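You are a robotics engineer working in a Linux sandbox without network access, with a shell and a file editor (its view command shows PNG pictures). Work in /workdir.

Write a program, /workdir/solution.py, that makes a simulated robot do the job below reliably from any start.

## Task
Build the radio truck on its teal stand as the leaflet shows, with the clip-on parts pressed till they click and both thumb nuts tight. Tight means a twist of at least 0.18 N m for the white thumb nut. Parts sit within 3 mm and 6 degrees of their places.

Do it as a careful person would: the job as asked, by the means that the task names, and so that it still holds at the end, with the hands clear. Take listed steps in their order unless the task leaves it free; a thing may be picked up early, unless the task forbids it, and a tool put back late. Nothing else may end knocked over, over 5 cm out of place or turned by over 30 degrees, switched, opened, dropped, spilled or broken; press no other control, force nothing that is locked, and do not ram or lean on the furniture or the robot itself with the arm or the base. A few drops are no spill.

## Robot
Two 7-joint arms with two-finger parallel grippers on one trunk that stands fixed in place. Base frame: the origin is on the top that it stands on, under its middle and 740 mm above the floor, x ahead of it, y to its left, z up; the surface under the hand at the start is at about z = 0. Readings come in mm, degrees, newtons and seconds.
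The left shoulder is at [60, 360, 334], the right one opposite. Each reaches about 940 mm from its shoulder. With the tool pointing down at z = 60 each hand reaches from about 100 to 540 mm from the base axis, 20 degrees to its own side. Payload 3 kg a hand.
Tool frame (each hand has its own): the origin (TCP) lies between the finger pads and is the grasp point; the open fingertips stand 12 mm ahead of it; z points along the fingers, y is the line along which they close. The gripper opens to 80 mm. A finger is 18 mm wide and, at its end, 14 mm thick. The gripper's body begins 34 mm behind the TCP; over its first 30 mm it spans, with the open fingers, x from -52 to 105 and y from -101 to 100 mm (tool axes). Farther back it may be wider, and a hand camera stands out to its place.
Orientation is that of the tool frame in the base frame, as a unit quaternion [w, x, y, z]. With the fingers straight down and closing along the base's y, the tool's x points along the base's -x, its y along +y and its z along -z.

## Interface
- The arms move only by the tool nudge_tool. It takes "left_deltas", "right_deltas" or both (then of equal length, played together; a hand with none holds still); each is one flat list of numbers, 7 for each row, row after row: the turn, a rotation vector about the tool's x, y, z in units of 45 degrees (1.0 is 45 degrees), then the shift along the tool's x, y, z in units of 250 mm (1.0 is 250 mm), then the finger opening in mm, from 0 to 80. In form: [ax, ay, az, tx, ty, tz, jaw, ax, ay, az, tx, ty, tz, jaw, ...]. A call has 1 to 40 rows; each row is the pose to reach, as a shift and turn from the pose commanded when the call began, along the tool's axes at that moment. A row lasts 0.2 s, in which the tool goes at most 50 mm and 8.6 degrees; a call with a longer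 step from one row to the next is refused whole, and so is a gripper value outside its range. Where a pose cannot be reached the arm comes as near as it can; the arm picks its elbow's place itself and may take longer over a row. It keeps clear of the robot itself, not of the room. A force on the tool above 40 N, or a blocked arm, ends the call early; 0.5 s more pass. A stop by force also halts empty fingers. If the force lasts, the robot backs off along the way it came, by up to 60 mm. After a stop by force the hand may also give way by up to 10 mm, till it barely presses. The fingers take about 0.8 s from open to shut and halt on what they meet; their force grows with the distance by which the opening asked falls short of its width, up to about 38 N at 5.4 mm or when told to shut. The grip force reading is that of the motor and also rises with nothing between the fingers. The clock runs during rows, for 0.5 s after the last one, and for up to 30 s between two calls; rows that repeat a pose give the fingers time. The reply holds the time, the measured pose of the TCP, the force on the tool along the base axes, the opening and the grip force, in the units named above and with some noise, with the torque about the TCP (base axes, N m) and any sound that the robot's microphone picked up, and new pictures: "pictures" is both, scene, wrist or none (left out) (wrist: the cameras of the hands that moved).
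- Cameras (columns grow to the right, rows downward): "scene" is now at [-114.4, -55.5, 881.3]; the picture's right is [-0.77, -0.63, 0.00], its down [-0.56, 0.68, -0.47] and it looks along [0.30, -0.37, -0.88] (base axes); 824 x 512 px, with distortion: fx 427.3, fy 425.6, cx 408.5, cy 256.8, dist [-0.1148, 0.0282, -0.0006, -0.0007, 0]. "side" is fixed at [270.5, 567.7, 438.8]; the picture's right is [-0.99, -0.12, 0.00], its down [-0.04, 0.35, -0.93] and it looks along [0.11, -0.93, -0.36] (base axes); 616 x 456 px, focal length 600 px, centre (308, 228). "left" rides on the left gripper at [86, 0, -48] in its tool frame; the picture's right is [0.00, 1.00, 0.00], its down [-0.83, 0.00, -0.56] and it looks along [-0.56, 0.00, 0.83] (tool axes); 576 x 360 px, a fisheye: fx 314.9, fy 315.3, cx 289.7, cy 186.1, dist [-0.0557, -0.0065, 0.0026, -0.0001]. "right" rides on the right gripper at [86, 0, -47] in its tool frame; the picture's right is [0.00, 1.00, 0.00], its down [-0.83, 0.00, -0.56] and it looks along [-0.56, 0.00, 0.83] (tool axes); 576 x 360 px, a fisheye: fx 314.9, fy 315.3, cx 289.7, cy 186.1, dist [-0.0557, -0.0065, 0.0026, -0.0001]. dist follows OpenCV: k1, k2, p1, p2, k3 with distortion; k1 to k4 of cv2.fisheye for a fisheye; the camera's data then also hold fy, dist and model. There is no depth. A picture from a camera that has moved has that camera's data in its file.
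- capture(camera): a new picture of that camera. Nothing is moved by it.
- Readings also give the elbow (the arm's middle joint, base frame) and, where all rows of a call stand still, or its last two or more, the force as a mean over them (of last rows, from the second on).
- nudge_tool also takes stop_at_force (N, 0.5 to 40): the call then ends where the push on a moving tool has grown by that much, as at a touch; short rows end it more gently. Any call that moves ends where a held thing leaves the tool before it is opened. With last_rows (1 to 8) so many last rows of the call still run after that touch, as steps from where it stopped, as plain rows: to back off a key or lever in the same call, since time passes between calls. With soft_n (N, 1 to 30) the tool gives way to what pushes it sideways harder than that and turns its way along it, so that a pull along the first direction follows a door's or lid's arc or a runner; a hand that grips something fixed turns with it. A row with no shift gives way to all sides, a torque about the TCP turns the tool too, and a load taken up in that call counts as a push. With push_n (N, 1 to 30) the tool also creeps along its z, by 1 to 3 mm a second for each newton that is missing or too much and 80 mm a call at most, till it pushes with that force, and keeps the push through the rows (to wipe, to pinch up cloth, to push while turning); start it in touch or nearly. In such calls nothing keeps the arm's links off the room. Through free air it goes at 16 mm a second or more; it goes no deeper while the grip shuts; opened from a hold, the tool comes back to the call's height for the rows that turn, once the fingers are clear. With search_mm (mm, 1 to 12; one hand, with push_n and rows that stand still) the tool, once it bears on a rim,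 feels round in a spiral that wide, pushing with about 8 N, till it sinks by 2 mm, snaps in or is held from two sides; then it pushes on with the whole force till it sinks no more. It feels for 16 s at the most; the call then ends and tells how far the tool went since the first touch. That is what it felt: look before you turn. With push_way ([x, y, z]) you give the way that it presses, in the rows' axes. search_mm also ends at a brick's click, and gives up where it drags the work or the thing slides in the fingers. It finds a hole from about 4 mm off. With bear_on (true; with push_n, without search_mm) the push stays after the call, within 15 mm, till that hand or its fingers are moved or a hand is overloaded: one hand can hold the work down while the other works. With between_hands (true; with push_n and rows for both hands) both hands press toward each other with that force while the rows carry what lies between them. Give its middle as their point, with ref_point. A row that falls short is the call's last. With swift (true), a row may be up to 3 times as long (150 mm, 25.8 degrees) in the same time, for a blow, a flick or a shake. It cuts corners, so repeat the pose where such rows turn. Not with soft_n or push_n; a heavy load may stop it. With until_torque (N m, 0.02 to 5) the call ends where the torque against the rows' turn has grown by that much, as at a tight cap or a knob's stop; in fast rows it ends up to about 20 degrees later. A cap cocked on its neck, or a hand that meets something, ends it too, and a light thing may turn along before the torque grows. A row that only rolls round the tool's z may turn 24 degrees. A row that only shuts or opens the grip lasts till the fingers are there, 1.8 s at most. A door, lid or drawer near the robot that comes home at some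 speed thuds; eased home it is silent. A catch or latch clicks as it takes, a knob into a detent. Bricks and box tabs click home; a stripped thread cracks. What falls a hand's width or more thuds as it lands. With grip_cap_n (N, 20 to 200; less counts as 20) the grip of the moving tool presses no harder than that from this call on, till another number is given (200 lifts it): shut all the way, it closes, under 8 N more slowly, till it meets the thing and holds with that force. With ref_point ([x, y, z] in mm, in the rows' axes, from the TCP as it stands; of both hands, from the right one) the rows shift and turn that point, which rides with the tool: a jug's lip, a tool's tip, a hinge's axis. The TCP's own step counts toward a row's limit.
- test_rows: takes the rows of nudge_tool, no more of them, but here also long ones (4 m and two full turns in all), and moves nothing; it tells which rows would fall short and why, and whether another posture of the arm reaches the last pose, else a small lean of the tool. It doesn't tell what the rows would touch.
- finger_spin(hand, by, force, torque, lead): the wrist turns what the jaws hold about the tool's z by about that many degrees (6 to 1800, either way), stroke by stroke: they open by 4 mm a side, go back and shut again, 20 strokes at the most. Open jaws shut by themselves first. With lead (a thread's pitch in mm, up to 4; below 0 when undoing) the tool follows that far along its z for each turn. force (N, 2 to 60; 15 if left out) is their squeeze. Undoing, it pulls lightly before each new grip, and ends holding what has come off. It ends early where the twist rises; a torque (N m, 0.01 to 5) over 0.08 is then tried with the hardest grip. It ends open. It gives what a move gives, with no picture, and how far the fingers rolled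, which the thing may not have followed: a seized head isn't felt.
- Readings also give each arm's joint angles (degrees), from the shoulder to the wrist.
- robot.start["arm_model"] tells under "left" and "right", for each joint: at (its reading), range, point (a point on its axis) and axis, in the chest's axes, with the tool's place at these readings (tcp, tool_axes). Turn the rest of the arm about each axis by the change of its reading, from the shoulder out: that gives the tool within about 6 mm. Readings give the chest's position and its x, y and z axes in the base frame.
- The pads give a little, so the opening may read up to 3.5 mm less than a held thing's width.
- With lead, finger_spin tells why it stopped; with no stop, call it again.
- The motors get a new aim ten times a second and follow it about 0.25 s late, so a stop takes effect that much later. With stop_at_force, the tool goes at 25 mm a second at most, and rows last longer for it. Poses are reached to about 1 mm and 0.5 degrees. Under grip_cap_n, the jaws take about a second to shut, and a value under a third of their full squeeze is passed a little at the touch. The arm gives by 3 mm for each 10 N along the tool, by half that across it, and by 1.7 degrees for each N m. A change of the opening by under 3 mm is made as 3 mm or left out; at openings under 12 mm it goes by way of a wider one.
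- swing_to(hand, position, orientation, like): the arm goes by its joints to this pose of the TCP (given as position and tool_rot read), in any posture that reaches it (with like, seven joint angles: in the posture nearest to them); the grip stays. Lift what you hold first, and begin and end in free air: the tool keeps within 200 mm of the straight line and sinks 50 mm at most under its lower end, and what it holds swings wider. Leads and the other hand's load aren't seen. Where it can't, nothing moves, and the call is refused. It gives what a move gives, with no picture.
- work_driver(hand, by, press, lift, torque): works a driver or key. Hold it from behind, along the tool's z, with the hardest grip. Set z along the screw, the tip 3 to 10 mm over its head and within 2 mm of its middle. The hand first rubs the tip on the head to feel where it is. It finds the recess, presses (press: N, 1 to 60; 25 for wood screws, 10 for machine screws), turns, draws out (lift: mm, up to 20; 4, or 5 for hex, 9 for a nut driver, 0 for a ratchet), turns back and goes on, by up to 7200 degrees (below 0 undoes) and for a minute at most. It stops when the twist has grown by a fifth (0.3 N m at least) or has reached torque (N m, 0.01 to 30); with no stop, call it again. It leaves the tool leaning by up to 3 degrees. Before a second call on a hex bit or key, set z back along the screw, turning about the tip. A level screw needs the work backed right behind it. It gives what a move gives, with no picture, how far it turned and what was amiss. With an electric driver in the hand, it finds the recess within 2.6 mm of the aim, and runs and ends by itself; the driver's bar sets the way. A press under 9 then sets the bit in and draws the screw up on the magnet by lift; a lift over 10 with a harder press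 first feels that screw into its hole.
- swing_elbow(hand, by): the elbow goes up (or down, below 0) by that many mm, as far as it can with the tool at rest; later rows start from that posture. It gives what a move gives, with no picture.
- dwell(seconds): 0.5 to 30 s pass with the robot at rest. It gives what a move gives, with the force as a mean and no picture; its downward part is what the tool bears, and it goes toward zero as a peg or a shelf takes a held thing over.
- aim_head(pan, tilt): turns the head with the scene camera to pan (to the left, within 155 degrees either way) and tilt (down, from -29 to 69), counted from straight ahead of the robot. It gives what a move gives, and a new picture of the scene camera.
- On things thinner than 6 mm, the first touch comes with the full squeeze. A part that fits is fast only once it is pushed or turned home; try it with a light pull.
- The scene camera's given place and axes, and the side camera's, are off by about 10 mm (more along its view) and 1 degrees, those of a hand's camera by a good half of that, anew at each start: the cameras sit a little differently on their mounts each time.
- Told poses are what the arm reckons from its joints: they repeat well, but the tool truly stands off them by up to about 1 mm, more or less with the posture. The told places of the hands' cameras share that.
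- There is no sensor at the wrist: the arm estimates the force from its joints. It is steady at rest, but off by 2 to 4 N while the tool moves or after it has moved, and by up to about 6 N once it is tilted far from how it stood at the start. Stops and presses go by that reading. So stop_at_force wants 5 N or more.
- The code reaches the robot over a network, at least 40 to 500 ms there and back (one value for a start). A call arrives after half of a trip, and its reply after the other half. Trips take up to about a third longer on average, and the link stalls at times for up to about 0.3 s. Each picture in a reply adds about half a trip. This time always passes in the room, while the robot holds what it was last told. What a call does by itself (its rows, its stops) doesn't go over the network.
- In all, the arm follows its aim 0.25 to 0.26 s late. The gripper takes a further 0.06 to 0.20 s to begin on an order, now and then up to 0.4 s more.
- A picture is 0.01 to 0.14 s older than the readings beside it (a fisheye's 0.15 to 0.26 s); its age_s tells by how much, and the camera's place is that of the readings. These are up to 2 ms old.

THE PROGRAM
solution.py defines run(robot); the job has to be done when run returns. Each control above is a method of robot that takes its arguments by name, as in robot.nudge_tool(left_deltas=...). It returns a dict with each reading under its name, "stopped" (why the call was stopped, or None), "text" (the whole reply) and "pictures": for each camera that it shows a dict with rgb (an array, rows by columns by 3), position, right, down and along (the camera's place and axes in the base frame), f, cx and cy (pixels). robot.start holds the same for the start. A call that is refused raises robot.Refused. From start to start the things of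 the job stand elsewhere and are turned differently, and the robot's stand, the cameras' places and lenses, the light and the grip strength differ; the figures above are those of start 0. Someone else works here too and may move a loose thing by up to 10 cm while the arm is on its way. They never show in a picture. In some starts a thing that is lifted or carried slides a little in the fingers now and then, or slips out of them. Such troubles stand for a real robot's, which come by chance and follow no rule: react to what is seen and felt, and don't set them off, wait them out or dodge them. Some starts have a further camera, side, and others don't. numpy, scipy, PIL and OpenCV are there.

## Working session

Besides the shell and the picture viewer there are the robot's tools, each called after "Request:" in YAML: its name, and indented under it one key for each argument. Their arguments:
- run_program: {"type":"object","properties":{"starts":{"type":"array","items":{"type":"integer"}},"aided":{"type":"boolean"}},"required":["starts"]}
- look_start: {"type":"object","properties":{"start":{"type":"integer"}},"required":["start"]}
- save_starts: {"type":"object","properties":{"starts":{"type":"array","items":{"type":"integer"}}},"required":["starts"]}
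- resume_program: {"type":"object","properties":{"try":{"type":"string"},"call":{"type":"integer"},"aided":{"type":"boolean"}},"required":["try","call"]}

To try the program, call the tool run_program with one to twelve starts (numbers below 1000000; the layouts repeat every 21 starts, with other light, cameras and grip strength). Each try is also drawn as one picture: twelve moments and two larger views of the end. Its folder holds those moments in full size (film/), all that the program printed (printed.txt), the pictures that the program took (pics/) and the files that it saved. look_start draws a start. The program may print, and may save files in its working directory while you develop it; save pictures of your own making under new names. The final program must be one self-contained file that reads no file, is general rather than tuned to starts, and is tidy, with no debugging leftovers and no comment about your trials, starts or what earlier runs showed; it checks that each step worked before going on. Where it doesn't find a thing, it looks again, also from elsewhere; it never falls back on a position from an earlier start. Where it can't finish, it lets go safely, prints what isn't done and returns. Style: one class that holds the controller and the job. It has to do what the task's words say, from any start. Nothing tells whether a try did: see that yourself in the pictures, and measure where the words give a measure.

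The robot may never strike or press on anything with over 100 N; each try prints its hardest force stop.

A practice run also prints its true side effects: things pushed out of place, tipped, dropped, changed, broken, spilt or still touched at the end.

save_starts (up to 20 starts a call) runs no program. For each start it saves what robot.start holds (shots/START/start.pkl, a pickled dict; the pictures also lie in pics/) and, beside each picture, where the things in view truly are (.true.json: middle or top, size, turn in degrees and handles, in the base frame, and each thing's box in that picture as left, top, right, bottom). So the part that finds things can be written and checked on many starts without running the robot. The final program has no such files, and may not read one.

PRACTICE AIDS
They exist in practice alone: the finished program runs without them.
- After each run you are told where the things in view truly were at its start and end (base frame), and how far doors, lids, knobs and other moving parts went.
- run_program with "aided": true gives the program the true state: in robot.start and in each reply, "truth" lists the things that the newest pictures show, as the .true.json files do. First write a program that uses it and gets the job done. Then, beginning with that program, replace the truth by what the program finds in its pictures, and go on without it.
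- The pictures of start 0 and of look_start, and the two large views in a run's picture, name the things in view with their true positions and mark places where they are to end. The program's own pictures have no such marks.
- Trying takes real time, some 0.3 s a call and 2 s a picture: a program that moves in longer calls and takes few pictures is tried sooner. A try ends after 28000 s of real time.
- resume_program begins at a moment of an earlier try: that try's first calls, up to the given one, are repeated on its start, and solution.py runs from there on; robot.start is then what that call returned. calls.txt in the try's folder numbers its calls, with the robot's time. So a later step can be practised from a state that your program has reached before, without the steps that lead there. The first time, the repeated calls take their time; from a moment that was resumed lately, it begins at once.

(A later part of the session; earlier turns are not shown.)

```bash
cd /workdir; wc -l src/*.py solution.py; cat src/35_detect.py
```

```text
   183 src/10_geo.py
   197 src/20_parts.py
   347 src/30_vision.py
   348 src/35_detect.py
   125 src/40_kin.py
   211 src/45_grip.py
   396 src/50_robot.py
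   210 src/55_find.py
   239 src/60_plan.py
   151 src/70_handle.py
   236 src/75_seat.py
   130 src/80_job.py
  2740 solution.py
  5513 total


# ---------------------------------------------------------------- finding parts on the table

CELL = 1.5
LEVELS = np.array([0, 4, 8, 12, 16, 21, 27, 33, 41, 49, 55])
BINS, RIM = 12, 90
# Logarithms of red over green, blue over green and brightness over the table's, then how far each may stray.
PAINTS = {"black": (0.02, 0, -1.0, 0.12, 0.15, 0.45), "grey": (0, 0.04, -0.45, 0.1, 0.1, 0.35),
          "metal": (0, 0.02, 0, 0.1, 0.1, 0.5), "white": (0.04, -0.05, 0.3, 0.1, 0.1, 0.35),
          "red": (1.0, -0.08, -0.25, 0.45, 0.25, 0.7), "green": (-0.6, -0.45, -0.35, 0.35, 0.3, 0.7),
          "blue": (-0.3, 0.45, -0.35, 0.25, 0.3, 0.7), "yellow": (0.23, -1.0, -0.3, 0.17, 0.6, 0.8),
          "orange": (0.6, -0.65, -0.4, 0.3, 0.45, 0.7), "amber": (0.5, -1.0, -0.2, 0.25, 0.55, 0.7),
          "brass": (0.17, -0.35, -0.3, 0.14, 0.3, 0.6), "teal": (-0.7, 0, -0.2, 0.45, 0.15, 0.7)}
GLINT = BINS + len(PAINTS)
# Large and plainly coloured parts are found first, so that small grey ones are not mistaken for bits of them.
FINDING_ORDER = ("body", "chassis", "cab", "geared axle", "plain axle", "spare wheel", "roll bar", "battery", "receiver",
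                 "seat", "nut", "aerial", "beacon", "bumper", "bull bar", "motor", "exhaust")
UNSTEADY = ("roll bar", "bull bar", "exhaust")
# Parts that look much the same standing and lying.
STUBBY = ("beacon",)


def hues(colours):
    red, green, blue = np.moveaxis(colours, -1, 0)
    return np.log(np.stack([red / green, blue / green, (red + green + blue) / 3], -1))


def likeness(features, paints):
    return 1 / (1 + (((features - paints[..., :3]) / paints[..., 3:]) ** 2).sum(-1) ** 2)


def in_sight(view, points, others):
    """The indices of the points that the picture shows past the fingers and the (shape, frame) pairs."""
    shown = np.flatnonzero(in_picture(view, project(view, points)))
    for blocker in [*view.blockers, *others]:
        shown = shown[~hidden(*blocker, points[shown], view.frame[:3, 3])]
    return shown


def hues_at(view, points):
    return hues((sample(smoothed(view.image), project(view, points)) + 2) / view.grey)


def mark_support(views, shape, frame, others):
    """Whether the pictures show the shape's marks (up to 1), their places without them (down to -1), or neither (0)."""
    values = []
    for view in views:
        for *patches, difference in shape.marks:
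            patches = [apply(frame, points) for points in patches]
            patches = [points[in_sight(view, points, [(shape, frame), *others])] for points in patches]
            if min(map(len, patches)) > 3:
                on, beside = (hues_at(view, points).mean(0) for points in patches)
                values.append(np.clip((on - beside) @ difference / np.square(difference).sum() - 1, -1, 1))
    return sum(values) / (len(values) + 2)


def right_way(views, shape, frame, others, up=(0, 0, 1)):
    """Of the frame and its look-alike, the one that the marks speak for; in doubt, the one that has this side up."""
    return max((frame, frame @ shape.look_alike), key=lambda each: mark_support(views, shape, each, others) + 0.15 * each[2, :3] @ up)


def paint_support(views, shape, frame, others=()):
    """How well the pictures show each of the shape's paints where it should be, set off from what is round it (0 to 1)."""
    spots, marks = apply(frame, shape.spots), []
    ring = spins("z", 24)[:, :3, 0] * (shape.radius + 4)
    for view in views:
        shown = in_sight(view, spots, [(shape, frame), *others])
        if len(shown):
            inside, outside = hues_at(view, spots[shown]), hues_at(view, apply(frame, shape.middle) + ring @ view.frame[:3, :3].T)
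            paints = np.array(list(PAINTS.values()))[shape.paints[shown]] * [1, 1, 1, 1.2, 1.2, 2]
            contrast = norm(inside - np.clip(inside, *np.percentile(outside, (30, 70), 0)), axis=1) / 0.1 - 0.2
            distinct = np.clip(np.maximum(contrast, norm(inside, axis=1) / 0.4 - 1), 0, 1)
            marks += zip(shape.paints[shown], likeness(inside, paints) * distinct)
    paints, values = np.reshape(marks, (-1, 2)).T
    counts = np.bincount(paints.astype(int))
    weights = np.minimum(counts, 8) / np.maximum(counts, 1)
    return float(weights[paints.astype(int)] @ values / max(1, weights @ counts))


def merit_of(views, shape, frame, others):
    return support(views, shape, frame, others)[0] + 0.5 * paint_support(views, shape, frame, others)


def make_map(views, low, high, screens=()):
    """Stacks the views into colours and level edges of the space over a patch of the table, as far as no screen hides it."""
    grid = np.mgrid[low[0]:high[0]:CELL, low[1]:high[1]:CELL].transpose(1, 2, 0)
    sums = np.zeros((len(LEVELS),) + grid.shape[:2] + (6,), np.float32)
    for view in views:
        eye = view.frame[:3, 3]
        coarse = np.dstack([grid[::4, ::4], np.full(grid[::4, ::4].shape[:2], 10)])
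        distance, pixels = norm(coarse - eye, axis=2), project(view, coarse)
        weight = in_picture(view, pixels, 8) * np.clip(3 * eye[2] / distance - 1.6, 0, 1) * (250 / np.maximum(distance, 200))
        for shape, frame in [*view.blockers, *screens]:
            weight[weight > 0] *= ~hidden(shape, frame, coarse[weight > 0], eye)
        weight = cv2.blur(cv2.erode(weight.astype(np.float32), np.ones((3, 3))), (3, 3))
        if weight.sum() < 10:
            continue
        left, top, width, height = cv2.boundingRect((weight > 0).astype(np.uint8))
        inner = np.s_[top:top + height, left:left + width]
        fine = np.mgrid[0:4 * height - 3, 0:4 * width - 3][::-1].transpose(1, 2, 0) / 4
        weight = sample(weight[inner], fine)[..., None]
        for level, height in enumerate(LEVELS):
            pixels = sample(project(view, coarse[inner] + [0, 0, height - 10]).astype(np.float32), fine)
            image = sample(smoothed(view.image), pixels) * (100 / view.grey)
            layer = np.dstack([image, edge_field(image), np.ones_like(weight)]) * weight * in_picture(view, pixels)[..., None]
            sums[level, 4 * top:4 * top + len(fine), 4 * left:4 * left + fine.shape[1]] += layer
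    colours, edges, seen = sums[..., :3], sums[..., 3:5], sums[2, ..., 5]
    for layer in sums:
        layer[..., :3] = (layer[..., :3] + 1) / (layer[..., 5:] + 0.01) + 2
        layer[..., 3:5] /= layer[..., 5:] + 0.3
    ground = cv2.resize(colours[0].mean(2), None, fx=0.25, fy=0.25, interpolation=cv2.INTER_AREA)
    ground = cv2.medianBlur(np.clip(ground, 0, 255).astype(np.uint8), 7)
    ground = cv2.blur(cv2.morphologyEx(ground, cv2.MORPH_CLOSE, np.ones((13, 13))), (5, 5))
    colours /= cv2.resize(ground, grid.shape[1::-1])[..., None] + np.float32(1)
    return Record(low=np.array(low[:2], float), grid=grid, colours=colours, edges=edges, seen=seen)


def evidence(chart):
    """Per level, how well each cell bears out an edge of each direction and each paint (0 to 100), with a rim round it."""
    angles = 2 * np.pi * np.arange(BINS) / BINS
    stack = np.zeros((len(LEVELS), GLINT + 1) + tuple(np.add(chart.seen.shape, 2 * RIM)), np.int8)
    for layers, colours, edges in zip(stack[..., RIM:-RIM, RIM:-RIM], chart.colours, chart.edges):
        edges = cv2.GaussianBlur(edges, (0, 0), 0.7)
        for layer, angle in zip(layers, angles):
            layer[:] = 100 * (edges[..., 1] * np.sin(angle) - edges[..., 0] * np.cos(angle))
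        features = hues(colours)
        for layer, paint in zip(layers[BINS:], PAINTS.values()):
            layer[:] = 100 * likeness(features, np.float32(paint))
        ridge = features[..., 2] - cv2.GaussianBlur(features[..., 2], (0, 0), 4)
        layers[GLINT] = np.clip(np.minimum(ridge, features[..., 2] + 0.02) * 8, -1, 1.2) * layers[BINS + list(PAINTS).index("metal")]
        layers[BINS + list(PAINTS).index("metal")] *= abs(features[..., 2]) > 0.09
    return stack


def offsets(stack, points, layers):
    """Places in the flattened stack of points given from the chart's corner."""
    cells = (points[:, :2] / CELL).round().astype(int) + RIM
    return np.array([abs(points[:, 2:] - LEVELS).argmin(1), layers, *cells.T]).T @ stack.strides


def scan(stack, cells, template, turns):
    """For each cell, a template's best score over the given turns, and that turn."""
    scores, flat = [], stack.ravel()
    for angle in turns:
        frame = turn("z", angle)
        bins = ((template.angles + angle) * BINS / 180).round().astype(int) % BINS
        edges, spots = offsets(stack, apply(frame, template.edges), bins), offsets(stack, apply(frame, template.spots), template.paints)
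        edges, spots = (np.array([flat[start:].take(cells) for start in starts]).mean(0, np.float32) for starts in (edges, spots))
        scores.append(edges + 0.4 * spots)
    return np.max(scores, 0) / 100, np.array(turns)[np.argmax(scores, 0)]


def proposals(chart, stack, busy, shape, templates, count):
    """The best scoring frames of a shape by each of the templates, among the busy cells of the chart."""
    paint, size = BINS + np.bincount(shape.paints).argmax(), int(shape.radius / CELL / 1.5) | 1
    share = cv2.blur(stack[1:8, paint, RIM:-RIM, RIM:-RIM].max(0).astype(np.float32), (size, size))
    busy = busy & (cv2.dilate(share, np.ones((size, size))) > (-1 if shape.gleam else 15))
    cells, places, found = np.argwhere(busy) @ stack.strides[2:], chart.grid[busy], []
    for template in templates if len(cells) else ():
        scores, turns = scan(stack, cells, template, template.turns)
        for _ in range(count):
            best = scores.argmax()
            found.append((scores[best], shift(*places[best]) @ turn("z", turns[best]) @ template.pose))
            scores[norm(places - places[best], axis=1) < 7] = -1
    return sorted(found, key=lambda each: -each[0])


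def footprint(chart, shape, frame, margin):
    mask = np.zeros(chart.seen.shape, np.uint8)
    cells = ((apply(frame, shape.skin)[:, :2] - chart.low) / CELL).round().astype(int)
    mask[tuple(cells[((cells >= 0) & (cells < mask.shape)).all(1)].T)] = 1
    return cv2.distanceTransform(1 - mask, cv2.DIST_L2, 3) <= margin / CELL


def overlap(shape, frame, others):
    """The largest share of a shape that lies well inside one of the others."""
    points = apply(frame, shape.skin[::3])
    return max([(depths(other, apply(inv(place), points)).min(1) < -1.5).mean() for other, place in others
                if norm(apply(place, other.middle) - apply(frame, shape.middle)) < other.radius + shape.radius] + [0])


def settle(views, shape, frame, others):
    """Fits a resting shape to the pictures; where it leans on one of the others, it may be raised and tilted."""
    middle = shift(*apply(frame, shape.middle))
    members = [(shape, inv(middle) @ frame)]
    flat = shift(z=-apply(frame, shape.corners)[:, 2].min()) @ frame
    leans = overlap(shape, shift(z=-2) @ flat, others) > 0 or abs(flat[2, 3] - frame[2, 3]) > 2
    spread = (3, 3, 3, 5, 5, 4) if leans else (3, 3, 0.5, 0.4, 0.4, 4)
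    return fit(views, members, middle, spread, others) @ members[0][1]


def pin_down(views, shape, frame, others, span, loyalty=0):
    """The best fit of a resting shape near the frame, either way round; turning it round costs the loyalty."""
    middle = shift(*apply(frame, shape.middle))
    others = [(other, place) for other, place in others
              if norm(apply(place, other.middle) - middle[:3, 3]) < other.radius + shape.radius + 70]
    upright = shape.symmetries[:, :3, :3] @ frame[2, :3] @ frame[2, :3] > 0.98
    step = min(6, 150 / shape.radius)
    turns = [(0,)] if upright.sum() > 2 else [(angle - step, angle, angle + step) for angle in (0, 180)[:3 - upright.sum()]]
    options = [frame] + [search(views, shape, frame, span, np.outer(each, (0, 0, 1)), others) for each in turns]
    options = [settle(views, shape, option, others) for option in options]
    return max(options, key=lambda option: merit_of(views, shape, option, others) - loyalty * apart(option, frame)[1] / 180)


def best_pose(views, shape, frame, others):
    """Of all the ways in which a shape could rest on this spot of the table, the one that fits the pictures best."""
    spot = shift(*apply(frame, shape.middle)[:2])
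    options = [search(views, shape, spot @ each.pose, 4.5, np.outer(each.turns, (0, 0, 1)), others) for each in shape.templates]
    options = [settle(views, shape, option, others) for option in options]
    return right_way(views, shape, max(options, key=lambda option: merit_of(views, shape, option, others)), others)


def find_near(views, shape, seat, others):
    """The frame of a part that should be on its seat but may be askew, and the merit of that fit."""
    turns = np.mgrid[-2:3, -2:3, -1:2].reshape(3, -1).T * min(12, 400 / shape.radius) @ seat[:3, :3].T
    options = [seat] + [search(views[-1:], shape, seat, 9, each, others) for each in (turns, [(0, 0, 180)])]
    options = [fit(views, [(shape, np.eye(4))], option, (2, 2, 2, 2, 2, 3), others) for option in options]
    merits = [merit_of(views, shape, option, others) + 0.08 * (option is options[0]) for option in options]
    return options[np.argmax(merits)], max(merits)


def find_parts(chart, views, kit, kinds, others, allowed, tumbled, doubt):
    """Yields (kind, frame) for those of the kinds that the chart shows, given the (shape, frame) pairs known.

    Unless they may have tumbled, parts that stand firmly are only sought the right way up.
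    doubt gives for a kind and a frame what is to be taken off its merit."""
    stack, others = evidence(chart), list(others)
    strength = cv2.dilate(cv2.blur(norm(chart.edges[1:7], axis=3).max(0), (5, 5)), np.ones((17, 17)))
    busy = allowed & (chart.seen > 0.1) & ((strength > 0.18) | (norm(hues(chart.colours[3]), axis=2) > 0.3))
    busy[1::2], busy[:, 1::2] = False, False
    for shape, frame in others:
        if shape is not kit["stand"]:
            busy &= ~footprint(chart, shape, frame, 3)
            stack[:, :, RIM:-RIM, RIM:-RIM] *= ~footprint(chart, shape, frame, 1)
    for kind in sorted(kinds, key=FINDING_ORDER.index):
        shape, options = kit[kind], []
        templates = [each for each in shape.templates
                     if tumbled or each.pose[2, 2] > (-0.5 if kind in UNSTEADY else 0.99)]
        for score, frame in proposals(chart, stack, busy, shape, templates, 6)[:10]:
            near = best_views(views, apply(frame, shape.middle), 6)
            if near and score > 0.3:
                frame = settle(near, shape, frame, others)
                if overlap(shape, frame, others) < 0.03:
                    hidden_away = support(near, shape, frame, others)[1] < 40
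                    options.append((merit_of(near, shape, frame, others) + 0.6 * score - 0.3 * hidden_away - doubt(kind, frame), frame))
        merit, frame = max(options, key=lambda each: each[0], default=(0, None))
        if merit > 0.62:
            near = best_views(views, apply(frame, shape.middle), 8)
            frame = right_way(near, shape, pin_down(near, shape, frame, others, shape.radius / 6), others)
            others.append((shape, frame))
            busy &= ~footprint(chart, shape, frame, 6)
            stack[:, :, RIM:-RIM, RIM:-RIM] *= ~footprint(chart, shape, frame, 2)
            yield kind, frame


def long_lines(chart, axis, length):
    """Where the chart has a long straight edge on the table whose normal is the given axis."""
    strength = np.maximum(chart.edges[0, ..., 0] * (2 * axis - 1), 0)
    strength = cv2.dilate(strength, np.ones((3, 1) if axis == 0 else (1, 3)))
    size = int(length / CELL) | 1
    return cv2.blur(strength, (size, 1) if axis == 0 else (1, size))


def find_wall(chart, nearest):
    """The y of the crease between the table and the wall on the right, or None."""
    ys = chart.grid[0, :, 1]
    seen = chart.seen > 0.3
    profile = (long_lines(chart, 1, 10) * seen).sum(0) / (seen.sum(0) + 60) * (ys < nearest)
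    return ys[profile > 0.6 * profile.max()].max() + 3 if profile.max() > 0.25 else None


def find_easels(chart, nearest):
    """The foot's x and the span in y of each leaflet."""
    feature = np.log(chart.colours[0, ..., 0] / chart.colours[0, ..., 2])
    paper = cv2.blur(((feature > 0.07) & (feature < 0.35)).astype(np.float32), (21, 5))
    feet = (long_lines(chart, 0, 30) > 0.25) & (np.roll(paper, -5, 0) > 0.45) & (chart.grid[..., 0] > nearest)
    feet = cv2.morphologyEx(feet.astype(np.uint8), cv2.MORPH_CLOSE, np.ones((1, 41)))
    count, labels = cv2.connectedComponents(feet)
    found = []
    for label in range(1, count):
        xs, ys = chart.grid[labels == label].T
        ends = ys.min() - 4, ys.max() + (4 if ys.max() < chart.grid[0, -1, 1] - 30 else 600)
        if np.ptp(ys) > (200 if ends[1] - ends[0] < 600 else 30):
            found.append((np.percentile(xs, 5), *ends))
    return found


def resting_poses(shape, symmetries):
    """The frames in which the shape rests on a table, with its middle over the origin; upright comes first."""
    points = shape.middle + np.mgrid[-11:12, -11:12, -11:12].reshape(3, -1).T * np.ptp(shape.corners, axis=0) / 23
    shape.centre = points[depths(shape, points).min(1) < 0].mean(0)
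    planes = np.unique(ConvexHull(shape.corners).equations.round(4) + 0.0, axis=0)
    heights = -(planes[:, :3] @ shape.centre + planes[:, 3])
    feet = shape.centre + planes[:, :3] * heights[:, None]
    stable = (feet @ planes[:, :3].T + planes[:, 3]).max(1) < 0.02
    downs = []
    for down in sorted(planes[stable, :3], key=lambda way: round(way[2], 2) + abs(way[1]) / 10):
        if all((symmetries[:, :3, :3] @ down @ known).max() < 0.96 for known in downs):
            downs.append(unit(down * (abs(down) > 0.03)))
    poses = []
    for down in downs:
        axis = np.cross(down, [0, 0, -1]) if abs(down[2]) < 0.9999 else np.array([0, 1, 0])
        pose = twist(np.r_[0, 0, 0, unit(axis) * np.degrees(np.arccos(np.clip(-down[2], -1, 1)))])
        poses.append(shift(*-apply(pose, shape.middle)[:2], -apply(pose, shape.corners)[:, 2].min()) @ pose)
    return poses


def make_template(shape, pose, dice):
    """The level edges and painted spots that a resting shape shows from above, and the turns that tell it apart."""
    eyes = [np.array([x, y, 300.0]) for x, y in ((0, 0), (150, 40), (-40, 150), (-150, -40), (40, -150))]
    points, tangents = map(np.vstack, zip(*(outline(shape, pose, eye) for eye in eyes)))
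    level = dice.choice(np.flatnonzero((abs(tangents[:, 2]) < 0.6) & (points[:, 2] < LEVELS[-1] + 4)), 110)
    spots = apply(pose, shape.spots)
    shown = np.flatnonzero((sum(~hidden(shape, pose, spots, eye) for eye in eyes) >= 3) & (spots[:, 2] < LEVELS[-1] + 4))
    shown = shown[np.linspace(0, len(shown) - 1, 40).astype(int)]
    alike = (shape.symmetries[:, :3, :3] @ pose[2, :3] @ pose[2, :3] > 0.999).sum()
    span = norm(points[:, :2], axis=1).max()
    return Record(pose=pose, edges=points[level], angles=np.degrees(np.arctan2(tangents[level, 0], -tangents[level, 1])),
                  spots=spots[shown], paints=BINS + shape.paints[shown],
                  turns=np.arange(0, 360 / alike, min(15, 190 / span)))


def make_kit():
    """The shape of each kind of part, with its symmetries and a template for each resting pose."""
    kit, dice = {}, np.random.default_rng(0)
    for kind, solids in SOLIDS.items():
        shape = kit[kind] = make_shape(solids)
        shape.symmetries, shape.gleam = SYMMETRIES[kind], make_shape(GLEAM) if kind == "exhaust" else None
        shape.look_alike, shape.marks = TELLTALES.get(kind, (np.eye(4), []))
        inside = depths(shape, shape.skin)
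        colours = shape.colours[np.where(inside < 0.01, np.arange(len(solids)), -1).argmax(1)]
        groups = [dice.permutation(np.flatnonzero(colours == paint)) for paint in PAINTS]
        groups = [group[:int(6 * len(group) ** 0.5)] for group in groups]
        shape.spots, shape.paints = shape.skin[np.concatenate(groups)], np.repeat(range(len(PAINTS)), list(map(len, groups)))
        poses = [pose for pose in resting_poses(shape, shape.symmetries) if apply(pose, shape.centre)[2] < 45]
        shape.templates = [make_template(shape, pose, dice) for pose in poses if kind != "stand"]
    for template in kit["exhaust"].templates:
        template.spots = apply(template.pose, np.linspace((0, 0, 3), (0, 0, 40), 20))
        template.paints = np.full(20, GLINT)
    return kit


def best_views(views, point, count):
    """The nearest views that have the point well inside their picture and in plain sight."""
    shown = [view for view in views if in_picture(view, project(view, point), 12)
             and not any(hidden(*blocker, point[None], view.frame[:3, 3])[0] for blocker in view.blockers)]
    return sorted(shown, key=lambda view: norm(view.frame[:3, 3] - point))[:count]
```

```bash
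cd /workdir; dmesg 2>/dev/null | tail -5; cat src/80_job.py src/75_seat.py
```

```text
    # ------------------------------------------------------------ the job

    def shift_aside(self, part, better_than=np.inf, shunned=None):
        """Moves the part to a better spot, or else one that blocks it, or else drags it. Tells whether anything was tried."""
        plan, action = self.plan_shift(part, shunned), self.move
        if plan is None and better_than == np.inf:
            other = not shunned and self.blocker(part)
            if other and self.shift_aside(other, shunned=part):
                return True
            plan, action = self.plan_drag(part), self.drag
        elif plan and plan.after > better_than:
            return False
        if plan:
            self.note("shift", part.kind, plan.arm.name, plan.cost, *((plan.after, plan.rest[:2, 3]) if action == self.move else ()))
            self.attempt(action, part, plan)
        return bool(plan)

    def ready(self, part):
        """Shifts parts till this one can go straight to its seat, and gives the plan for that, or None."""
        for _ in range(6):
            if part.state != "loose":
                break
            plan = self.plan_fitting(part)
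            if (plan and plan.cost < 2.6) or not self.shift_aside(part, plan.cost - 0.8 if plan else np.inf):
                return plan
        return None

    def clear_site(self):
        """Moves away the parts that the truck would cover or hem in."""
        for part in sorted(self.parts[1:], key=lambda each: each.state == "loose" and -apply(each.frame, each.shape.corners)[:, 2].max()):
            for _ in range(4):
                if part.state != "loose" or self.truck_distance(part) > 110:
                    break
                plan = self.plan_fitting(part) if self.truck_distance(part) > (70 if part.kind == "aerial" else 12) else None
                if plan and plan.cost < 3:
                    break
                before = part.frame
                if not self.shift_aside(part, plan.cost - 0.8 if plan else np.inf) or (plan and apart(before, part.frame)[0] > 30):
                    break

    def choose_twin(self, part):
        """Of two like parts that are still to be fitted, makes the handier one the part."""
        twin = next((each for each in self.parts[part.step + 1:] if each.kind == part.kind), None)
        if twin and twin.state == part.state == "loose":
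            costs = []
            for _ in range(2):
                costs.append(sum(plan.cost if plan else 6 for plan in map(self.plan_fitting, (part, twin))))
                if len(costs) == 1 or costs[1] > costs[0]:
                    part.frame, part.views, twin.frame, twin.views = twin.frame, twin.views, part.frame, part.views

    def attempt(self, action, *arguments):
        """Carries an action out, and then looks for the parts that have slipped or gone missing on the way."""
        known = [part for part in self.parts if part.state != "lost"]
        try:
            action(*arguments)
        except InterruptedError as slip:
            print(slip)
        for part in known:
            if part.state == "lost":
                self.seek(part)

    def advance(self, part):
        """Does what is next for a part that is not yet home."""
        if part.state == "lost":
            return self.seek(part)
        if part.state == "fitted":
            return self.retighten(part) if part.kind == "nut" else self.thumb(part)
        self.choose_twin(part)
        plan = self.ready(part)
        if plan:
            self.note("==", part.kind, plan.arm.name, plan.cost, untwist(plan.hold @ inv(DOWN)).round().astype(int).tolist(),
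                      plan.gap, plan.slack, [int(np.degrees(np.arccos(-way.goal[2, 2]))) for way in (plan.pick, plan.place)])
            views, before = self.preview(part, plan), self.parts[:part.step]
            for each in before if part.kind == "body" and views and self.truck_distance(part) > 0 else ():
                if each.kind in AXLES + ("battery",):
                    self.inspect(each, views)
            if all(each.home for each in before) and self.take(part, plan):
                self.deliver(part, plan, views)
        elif part.state == "loose":
            self.note("no plan", part.kind, part.frame[:3, 3], part.frame[2, :3])
            views = self.look_closely(part)
            self.check_place(part, views)
            self.review(views)

    def assemble(self):
        """Fits the parts in the leaflet's order, till all are home or one has failed too often."""
        for part in iter(lambda: next((each for each in self.parts if not each.home), None), None):
            part.tries += 3 if part.state == "lost" else 1
            if part.tries > 12:
                break
            self.attempt(self.advance, part)
            if self.suspect:
                self.attempt(self.check_truck)
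            for each in self.parts:
                if each.state == "riding" and each.carrier.home:
                    each.state, each.frame = "fitted", self.seat_frame(each)

    def prepare(self):
        """Finds the parts and clears the site. Tells whether there is a stand to build on."""
        if not self.find_stand():
            return False
        self.take_stock()
        for part in self.parts:
            if part.state == "lost":
                self.seek(part)
        self.clear_site()
        return True

    def build(self):
        try:
            if self.prepare():
                self.assemble()
        except Exception as error:
            print(f"The work had to stop: {error!r}")
            self.note("CRASH", __import__("traceback").format_exc()[-1500:])
        self.finish()

    def finish(self):
        """Puts down what is still held, takes the hands clear and says what is not done."""
        for arm in self.arms:
            if arm.load:
                self.attempt(self.put_down, arm)
            self.park(arm)
        missing = [kind for step, (kind, _, _) in enumerate(STEPS) if step >= len(self.parts) or not self.parts[step].home]
        print("Not fitted: " + ", ".join(missing) if missing else "The truck is built.")


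def run(robot):
    TruckBuilder(robot).build()

    # ------------------------------------------------------------ pressing

    def plan_touch(self, arm, place, frames, neighbour=PARK, shunned=None):
        """How the arm best brings its shut fingers down to one of the tool frames, given in the place's frame; or None.

        If a point is shunned, the hand leaves room round it for the other one."""
        frames = place @ frames
        relief = make_relief(self.things(), self.fixtures, frames[:, :2, 3])
        costs = room_costs(relief, shift(z=3) @ frames, 0, TOUCHING)[0]
        if shunned is not None:
            points = PALM @ frames[:, :3, :3].transpose(0, 2, 1) + frames[:, None, :3, 3]
            wrists = frames[:, :3, 3] - 207 * frames[:, :3, 2]
            costs += (np.maximum(0, 90 - norm(points[..., :2] - shunned[:2], axis=2).min(1))
                      + np.maximum(0, 175 - norm(wrists[:, :2] - shunned[:2], axis=1)) / 3) / 30
        plan = self.approach(arm, frames, costs, neighbour=neighbour)
        if plan:
            plan.arm, plan.frame, plan.opening = arm, inv(place) @ plan.goal, 0
        return plan

    def far_post(self, part):
        return -90 * np.sign(part.seat[0, 3]), 0, 65.2

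    def plan_steadying(self, part, arm, posture):
        """How the other hand holds the far end of the chassis down while the arm stands in this posture."""
        return self.plan_touch(self.other(arm), part.carrier.frame, touch_frames(self.far_post(part), 3), posture)

    def reach_down(self, plan, goal):
        """Brings the hovering hand's fingertips just over the spot that they are to press."""
        self.set_jaw(plan.arm, plan.opening)
        return (self.glide(plan.arm, shift(z=12) @ goal) and self.glide(plan.arm, shift(z=2) @ goal, rest=2, stop_at_force=12)
                or self.shun(plan.arm, plan))

    def steady(self, part, arm):
        """Rests the other hand on the far post if pressing the part would tip the chassis.

        Gives the (arm, frame) pairs that are to push along with the arm, or None if the other hand can't get there."""
        if part.kind not in OUTBOARD:
            return []
        plan = self.plan_steadying(part, arm, self.joints(arm))
        self.note("steady", plan and plan.cost)
        goal = plan and shift(*plan.arm.offset) @ plan.goal
        return [(plan.arm, goal)] if plan and self.hover_beside(plan.arm, plan) and self.reach_down(plan, goal) else None

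    def push(self, hands, level):
        """Pushes each (arm, frame) down in stages till a click, and eases off. Tells whether the first sank to the level.

        It follows a part that settles, but pushes no harder on one that stays above the level or that gives way."""
        clicks, (presser, start) = self.clicks(), hands[0]
        for first, last, rows in ((2, 8, 3), (10, 17, 4), (19, 23, 3), (25, 29, 3)):
            forces = np.r_[np.linspace(first, last, rows), last, last]
            reply = self.play([(arm, [shift(*give(goal, force)) @ goal for force in forces]) for arm, goal in hands], stop_at_force=32)
            self.note("pushed", *[x for arm, goal in hands for x in (self.tool(arm)[:3, 3] - goal[:3, 3], self.force(arm)[2])])
            height, borne = self.tool(presser)[2, 3], max(self.state[arm.name + "_contact_force"][2] for arm, _ in hands)
            firm = start[2, 3] - height < 2.2 + last / 12
            if reply["stopped"] or self.clicks() > clicks or borne > 27 or not firm or (height > level and last > 8):
                break
            hands[0] = presser, shift(z=min(0, height + 0.4 - start[2, 3])) @ start
        self.play([(arm, list(between(arm.aim, shift(z=0.5) @ goal, (0.3, 0.6, 1, 1)))) for arm, goal in hands])
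        return firm and height < level

    def peck(self, arm, goal, helpers):
        """Lifts the held part off the studs and winds it lightly down toward the goal. Gives how far above that it bears."""
        shares = np.r_[np.arange(1, 15) / 14, 1, 1]
        heights = np.r_[7, 7, 7, 7, 4.7 - 4.5 * shares]
        circles = np.r_[np.zeros(4), 0.8 * (1 - shares ** 2) * np.exp(16j * shares)]
        frames = [shift(step.real, step.imag, height) @ goal for step, height in zip(circles, heights)]
        frames[:2] = [shift(z=goal[2, 3] + 7 - arm.aim[2, 3]) @ arm.aim] * 2
        along = [(helper, [shift(z=0.35 * (min(height, 5) - 3)) @ rest for height in heights]) for helper, rest in helpers]
        self.play([(arm, frames)] + along, stop_at_force=22)
        return self.tool(arm)[2, 3] - goal[2, 3]

    def feel_for_studs(self, arm, seat, helpers, top):
        """Pecks round the seat with the held part till it sinks well below the top height at which it has borne.

        Gives the tool's frame there, and whether it sank."""
        part, clicks, deepest = arm.load, self.clicks(), (np.inf, None)
        goals = [shift(*place) @ seat @ turn("z", angle) @ part.grip for place in peck_places() for angle in TWISTS.get(part.kind, (0,))]
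        while goals:
            goal = goals.pop(0)
            height = self.peck(arm, goal, helpers)
            top, deepest = max(top, height), min(deepest, (height, goal), key=lambda pair: pair[0])
            if height < top - 1.4 or self.clicks() > clicks:
                break
            if deepest[0] < top - 1.4:
                goals, deepest = [deepest[1]] + goals, (np.inf, None)
        self.note("pecks", "at", untwist(inv(seat) @ self.tool(arm) @ inv(part.grip))[[0, 1, 5]])
        return shift(*self.tool(arm)[:3, 3] - goal[:3, 3]) @ goal, height < top - 1.4

    def clip(self, part, arm, seat, again):
        """Sets the held part on its studs and presses it on. Tells whether it may be let go; None if it can't be pressed at all.

        The first time, the expected height of the studs is trusted; again, only what is felt."""
        clicks, helpers, sunk = self.clicks(), self.steady(part, arm), None
        if helpers is not None or part.kind not in TOPPLING:
            rest, sunk = self.feel_for_studs(arm, seat, helpers or [], -np.inf if again else STUD)
            if helpers is not None and self.clicks() == clicks:
                sunk = self.push([(arm, rest)] + helpers, np.inf if sunk else (seat @ part.grip)[2, 3] + 1.6)
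        self.park(self.other(arm))
        return self.clicks() > clicks or (sunk and part.kind not in TOPPLING and (again or part.kind not in UNSTEADY))

    def plan_thumbing(self, part):
        plans = []
        for arm in self.arms:
            post = apply(part.carrier.frame, self.far_post(part)) if part.kind in OUTBOARD else None
            plan = self.plan_touch(arm, part.frame, touch_frames(*PRESSES[part.kind]), shunned=post)
            if plan and post is not None:
                helper = self.plan_steadying(part, arm, plan.posture)
                plan.cost += helper.cost if helper else np.inf
            plans += [plan] if plan and np.isfinite(plan.cost) else []
        return min(plans, key=lambda plan: plan.cost, default=None)

    def thumb(self, part):
        """Presses a part that rests on its seat home with the fingertips; if it does not click, it is to be taken off again."""
        plan, clicks = self.plan_thumbing(part), self.clicks()
        if plan and self.hover(plan.arm, plan):
            self.note("thumb", part.kind, plan.arm.name, plan.cost, untwist(plan.frame @ inv(DOWN)))
            seat = self.sight(part, plan.arm, [self.look(plan.arm)])
            if seat is None:
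                return
            goal = seat @ plan.frame
            helpers = self.steady(part, plan.arm) if self.reach_down(plan, goal) else None
            if helpers is not None:
                self.push([(plan.arm, goal)] + helpers, goal[2, 3] + 2.5)
            self.park(self.other(plan.arm))
            self.retreat(plan.arm)
        part.home = self.clicks() > clicks
        if not part.home:
            part.state = "loose"

    # ------------------------------------------------------------ seating parts

    def preview(self, part, plan):
        """Pictures of the seat taken with the empty hand from where it will bring the part, which would hide it."""
        arm, views = plan.arm, []
        if part.kind in HIDING and self.hover(arm, plan.place):
            arm.jaw = plan.width + 2 * plan.slack
            for height in (60, 30, 15):
                self.glide(arm, shift(z=height + ENTRIES.get(part.kind, 4)) @ plan.place.goal)
                views.append(self.look(arm))
        return views

    def align(self, arm, heights, views):
        """Brings the held part down over its seat in stages, looking at both. Gives the seat as it was seen, or None."""
        part = arm.load
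        for stage, height in enumerate(heights):
            views += [self.check_grip(arm)] if stage else []
            seat, options = self.sight(part, arm, views), {"stop_at_force": 10} if height < 20 else {}
            if seat is None or not self.glide(arm, shift(z=height) @ seat @ part.grip, rest=2, **options):
                return None
        return seat

    def sink(self, arm, goal, force=6):
        """Lets the held part gently down to the goal. Gives how far from that it came to rest."""
        self.glide(arm, goal, pace=3, rest=2, stop_at_force=force)
        self.note("sink", self.tool(arm)[:3, 3] - goal[:3, 3], self.force(arm))
        return self.tool(arm)[:3, 3] - goal[:3, 3]

    def lower(self, arm, seat, height):
        """Lets the held part down to this height over its seat, circling where it catches. Tells whether it got there."""
        part, held = arm.load, seat @ arm.load.grip
        for entry, radii in [(ENTRIES[part.kind], (1.5, 2.8, 0))] + [(LEDGE, (1, 1.7, 0))] * (part.kind == "body"):
            level = max(height, entry - 5)
            for radius in radii:
                x, y, caught = self.sink(arm, shift(z=level) @ held)
                held = shift(*0.7 * np.clip((x, y), -2, 2)) @ held
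                allowed = 2.6 if level < 3 and part.kind != "battery" else 1.5
                if caught < allowed and not (level > 3 and self.tipped(part, seat, self.look(arm))):
                    break
                if not radius:
                    return False
                rim = shift(z=max(entry, level + caught) - 1.3)
                self.play([(arm, [rim @ step @ held for step in spiral(radius)])], stop_at_force=15)
        return level == height or any(self.sink(arm, shift(z=height) @ held, force)[2] < most for force, most in ((6, 1.5), (9, 3.5)))

    def tighten(self, arm, part, seat):
        """Spins the nut, which is between the fingers on its thread, down till it is tight."""
        arm.load, part.frame, part.state, turns = None, self.seat_frame(part), "fitted", 0
        rise = arm.aim[2, 3] - (seat @ part.grip)[2, 3]
        for torque in (0.25, 0.25, 0.25, 0.25, 0.2):
            if turns or norm(part.grip[:2, 3]) > 1.5:
                self.set_jaw(arm, max(arm.jaw, part.width + 8))
                centre = apply(seat, [0, 0, part.grip[2, 3] + max(0, rise - turns * PITCH)])
                self.glide(arm, shift(*centre - arm.aim[:3, 3]) @ arm.aim, rest=2)
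            reply = self.call("finger_spin", hand=arm.name, by=720, force=20, torque=torque, lead=PITCH)
            arm.aim, arm.jaw = self.tool(arm), self.state[arm.name + "_gripper_width"]
            turns += reply.get("fingers rolled", 0) / 360
            self.note("spin", turns, untwist(inv(seat) @ arm.aim)[:3])
            if reply["stopped"]:
                part.home = "twist" in reply["stopped"]
                break
        self.set_jaw(arm, part.width + 14)
        self.retreat(arm)

    def retighten(self, part):
        """Takes hold of a nut that is on its post but not yet tight, and spins it on."""
        plan = self.plan_fitting(part)
        if plan and self.hover(plan.arm, plan.place):
            seat, part.grip = self.sight(part, plan.arm, [self.look(plan.arm)]), inv(part.frame) @ plan.place.goal
            self.set_jaw(plan.arm, plan.width + 14)
            if seat is not None and self.glide(plan.arm, shift(z=1.5) @ seat @ part.grip, rest=2, stop_at_force=10):
                self.tighten(plan.arm, part, seat)
                self.inspect(part, [self.look(plan.arm)])

    def deliver(self, part, plan, views):
        """Carries the held part to its place, seats it, presses or screws it home if it can, and lets go."""
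        arm, entry, clicks = plan.arm, ENTRIES.get(part.kind, 4), self.clicks()
        view = self.carry(plan, part.kind in LONG and part.tries < 6)
        if not view:
            return
        views.append(view)
        part.grip = part.shape.symmetries[plan.place.index] @ part.grip
        for again in (False, True, True):
            seat = self.align(arm, (entry + 25, entry + 7, entry + 3)[2 * again:], views)
            if seat is None:
                break
            if part.kind in CLIPPED:
                seated = self.clip(part, arm, seat, again)
                if seated is None:
                    break
            else:
                seated = self.lower(arm, seat, THREAD if part.kind == "nut" else 2 if part.kind in AXLES else 0)
            if seated:
                if part.kind == "nut":
                    self.tighten(arm, part, seat)
                else:
                    self.let_go(arm, plan.slack, "fitted", self.seat_frame(part))
                    part.home = self.clicks() > clicks
                if not (part.home and part.kind in CLIPPED):
                    self.inspect(part, [self.look(arm)])
                return
            self.glide(arm, shift(z=entry + 7) @ seat @ part.grip, pace=6)
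            views.append(self.check_grip(arm, knocked=True))
        self.shun(arm, plan.place)
        self.put_back(plan)
        part.state = "lost" if part.kind in STUBBY else part.state
```

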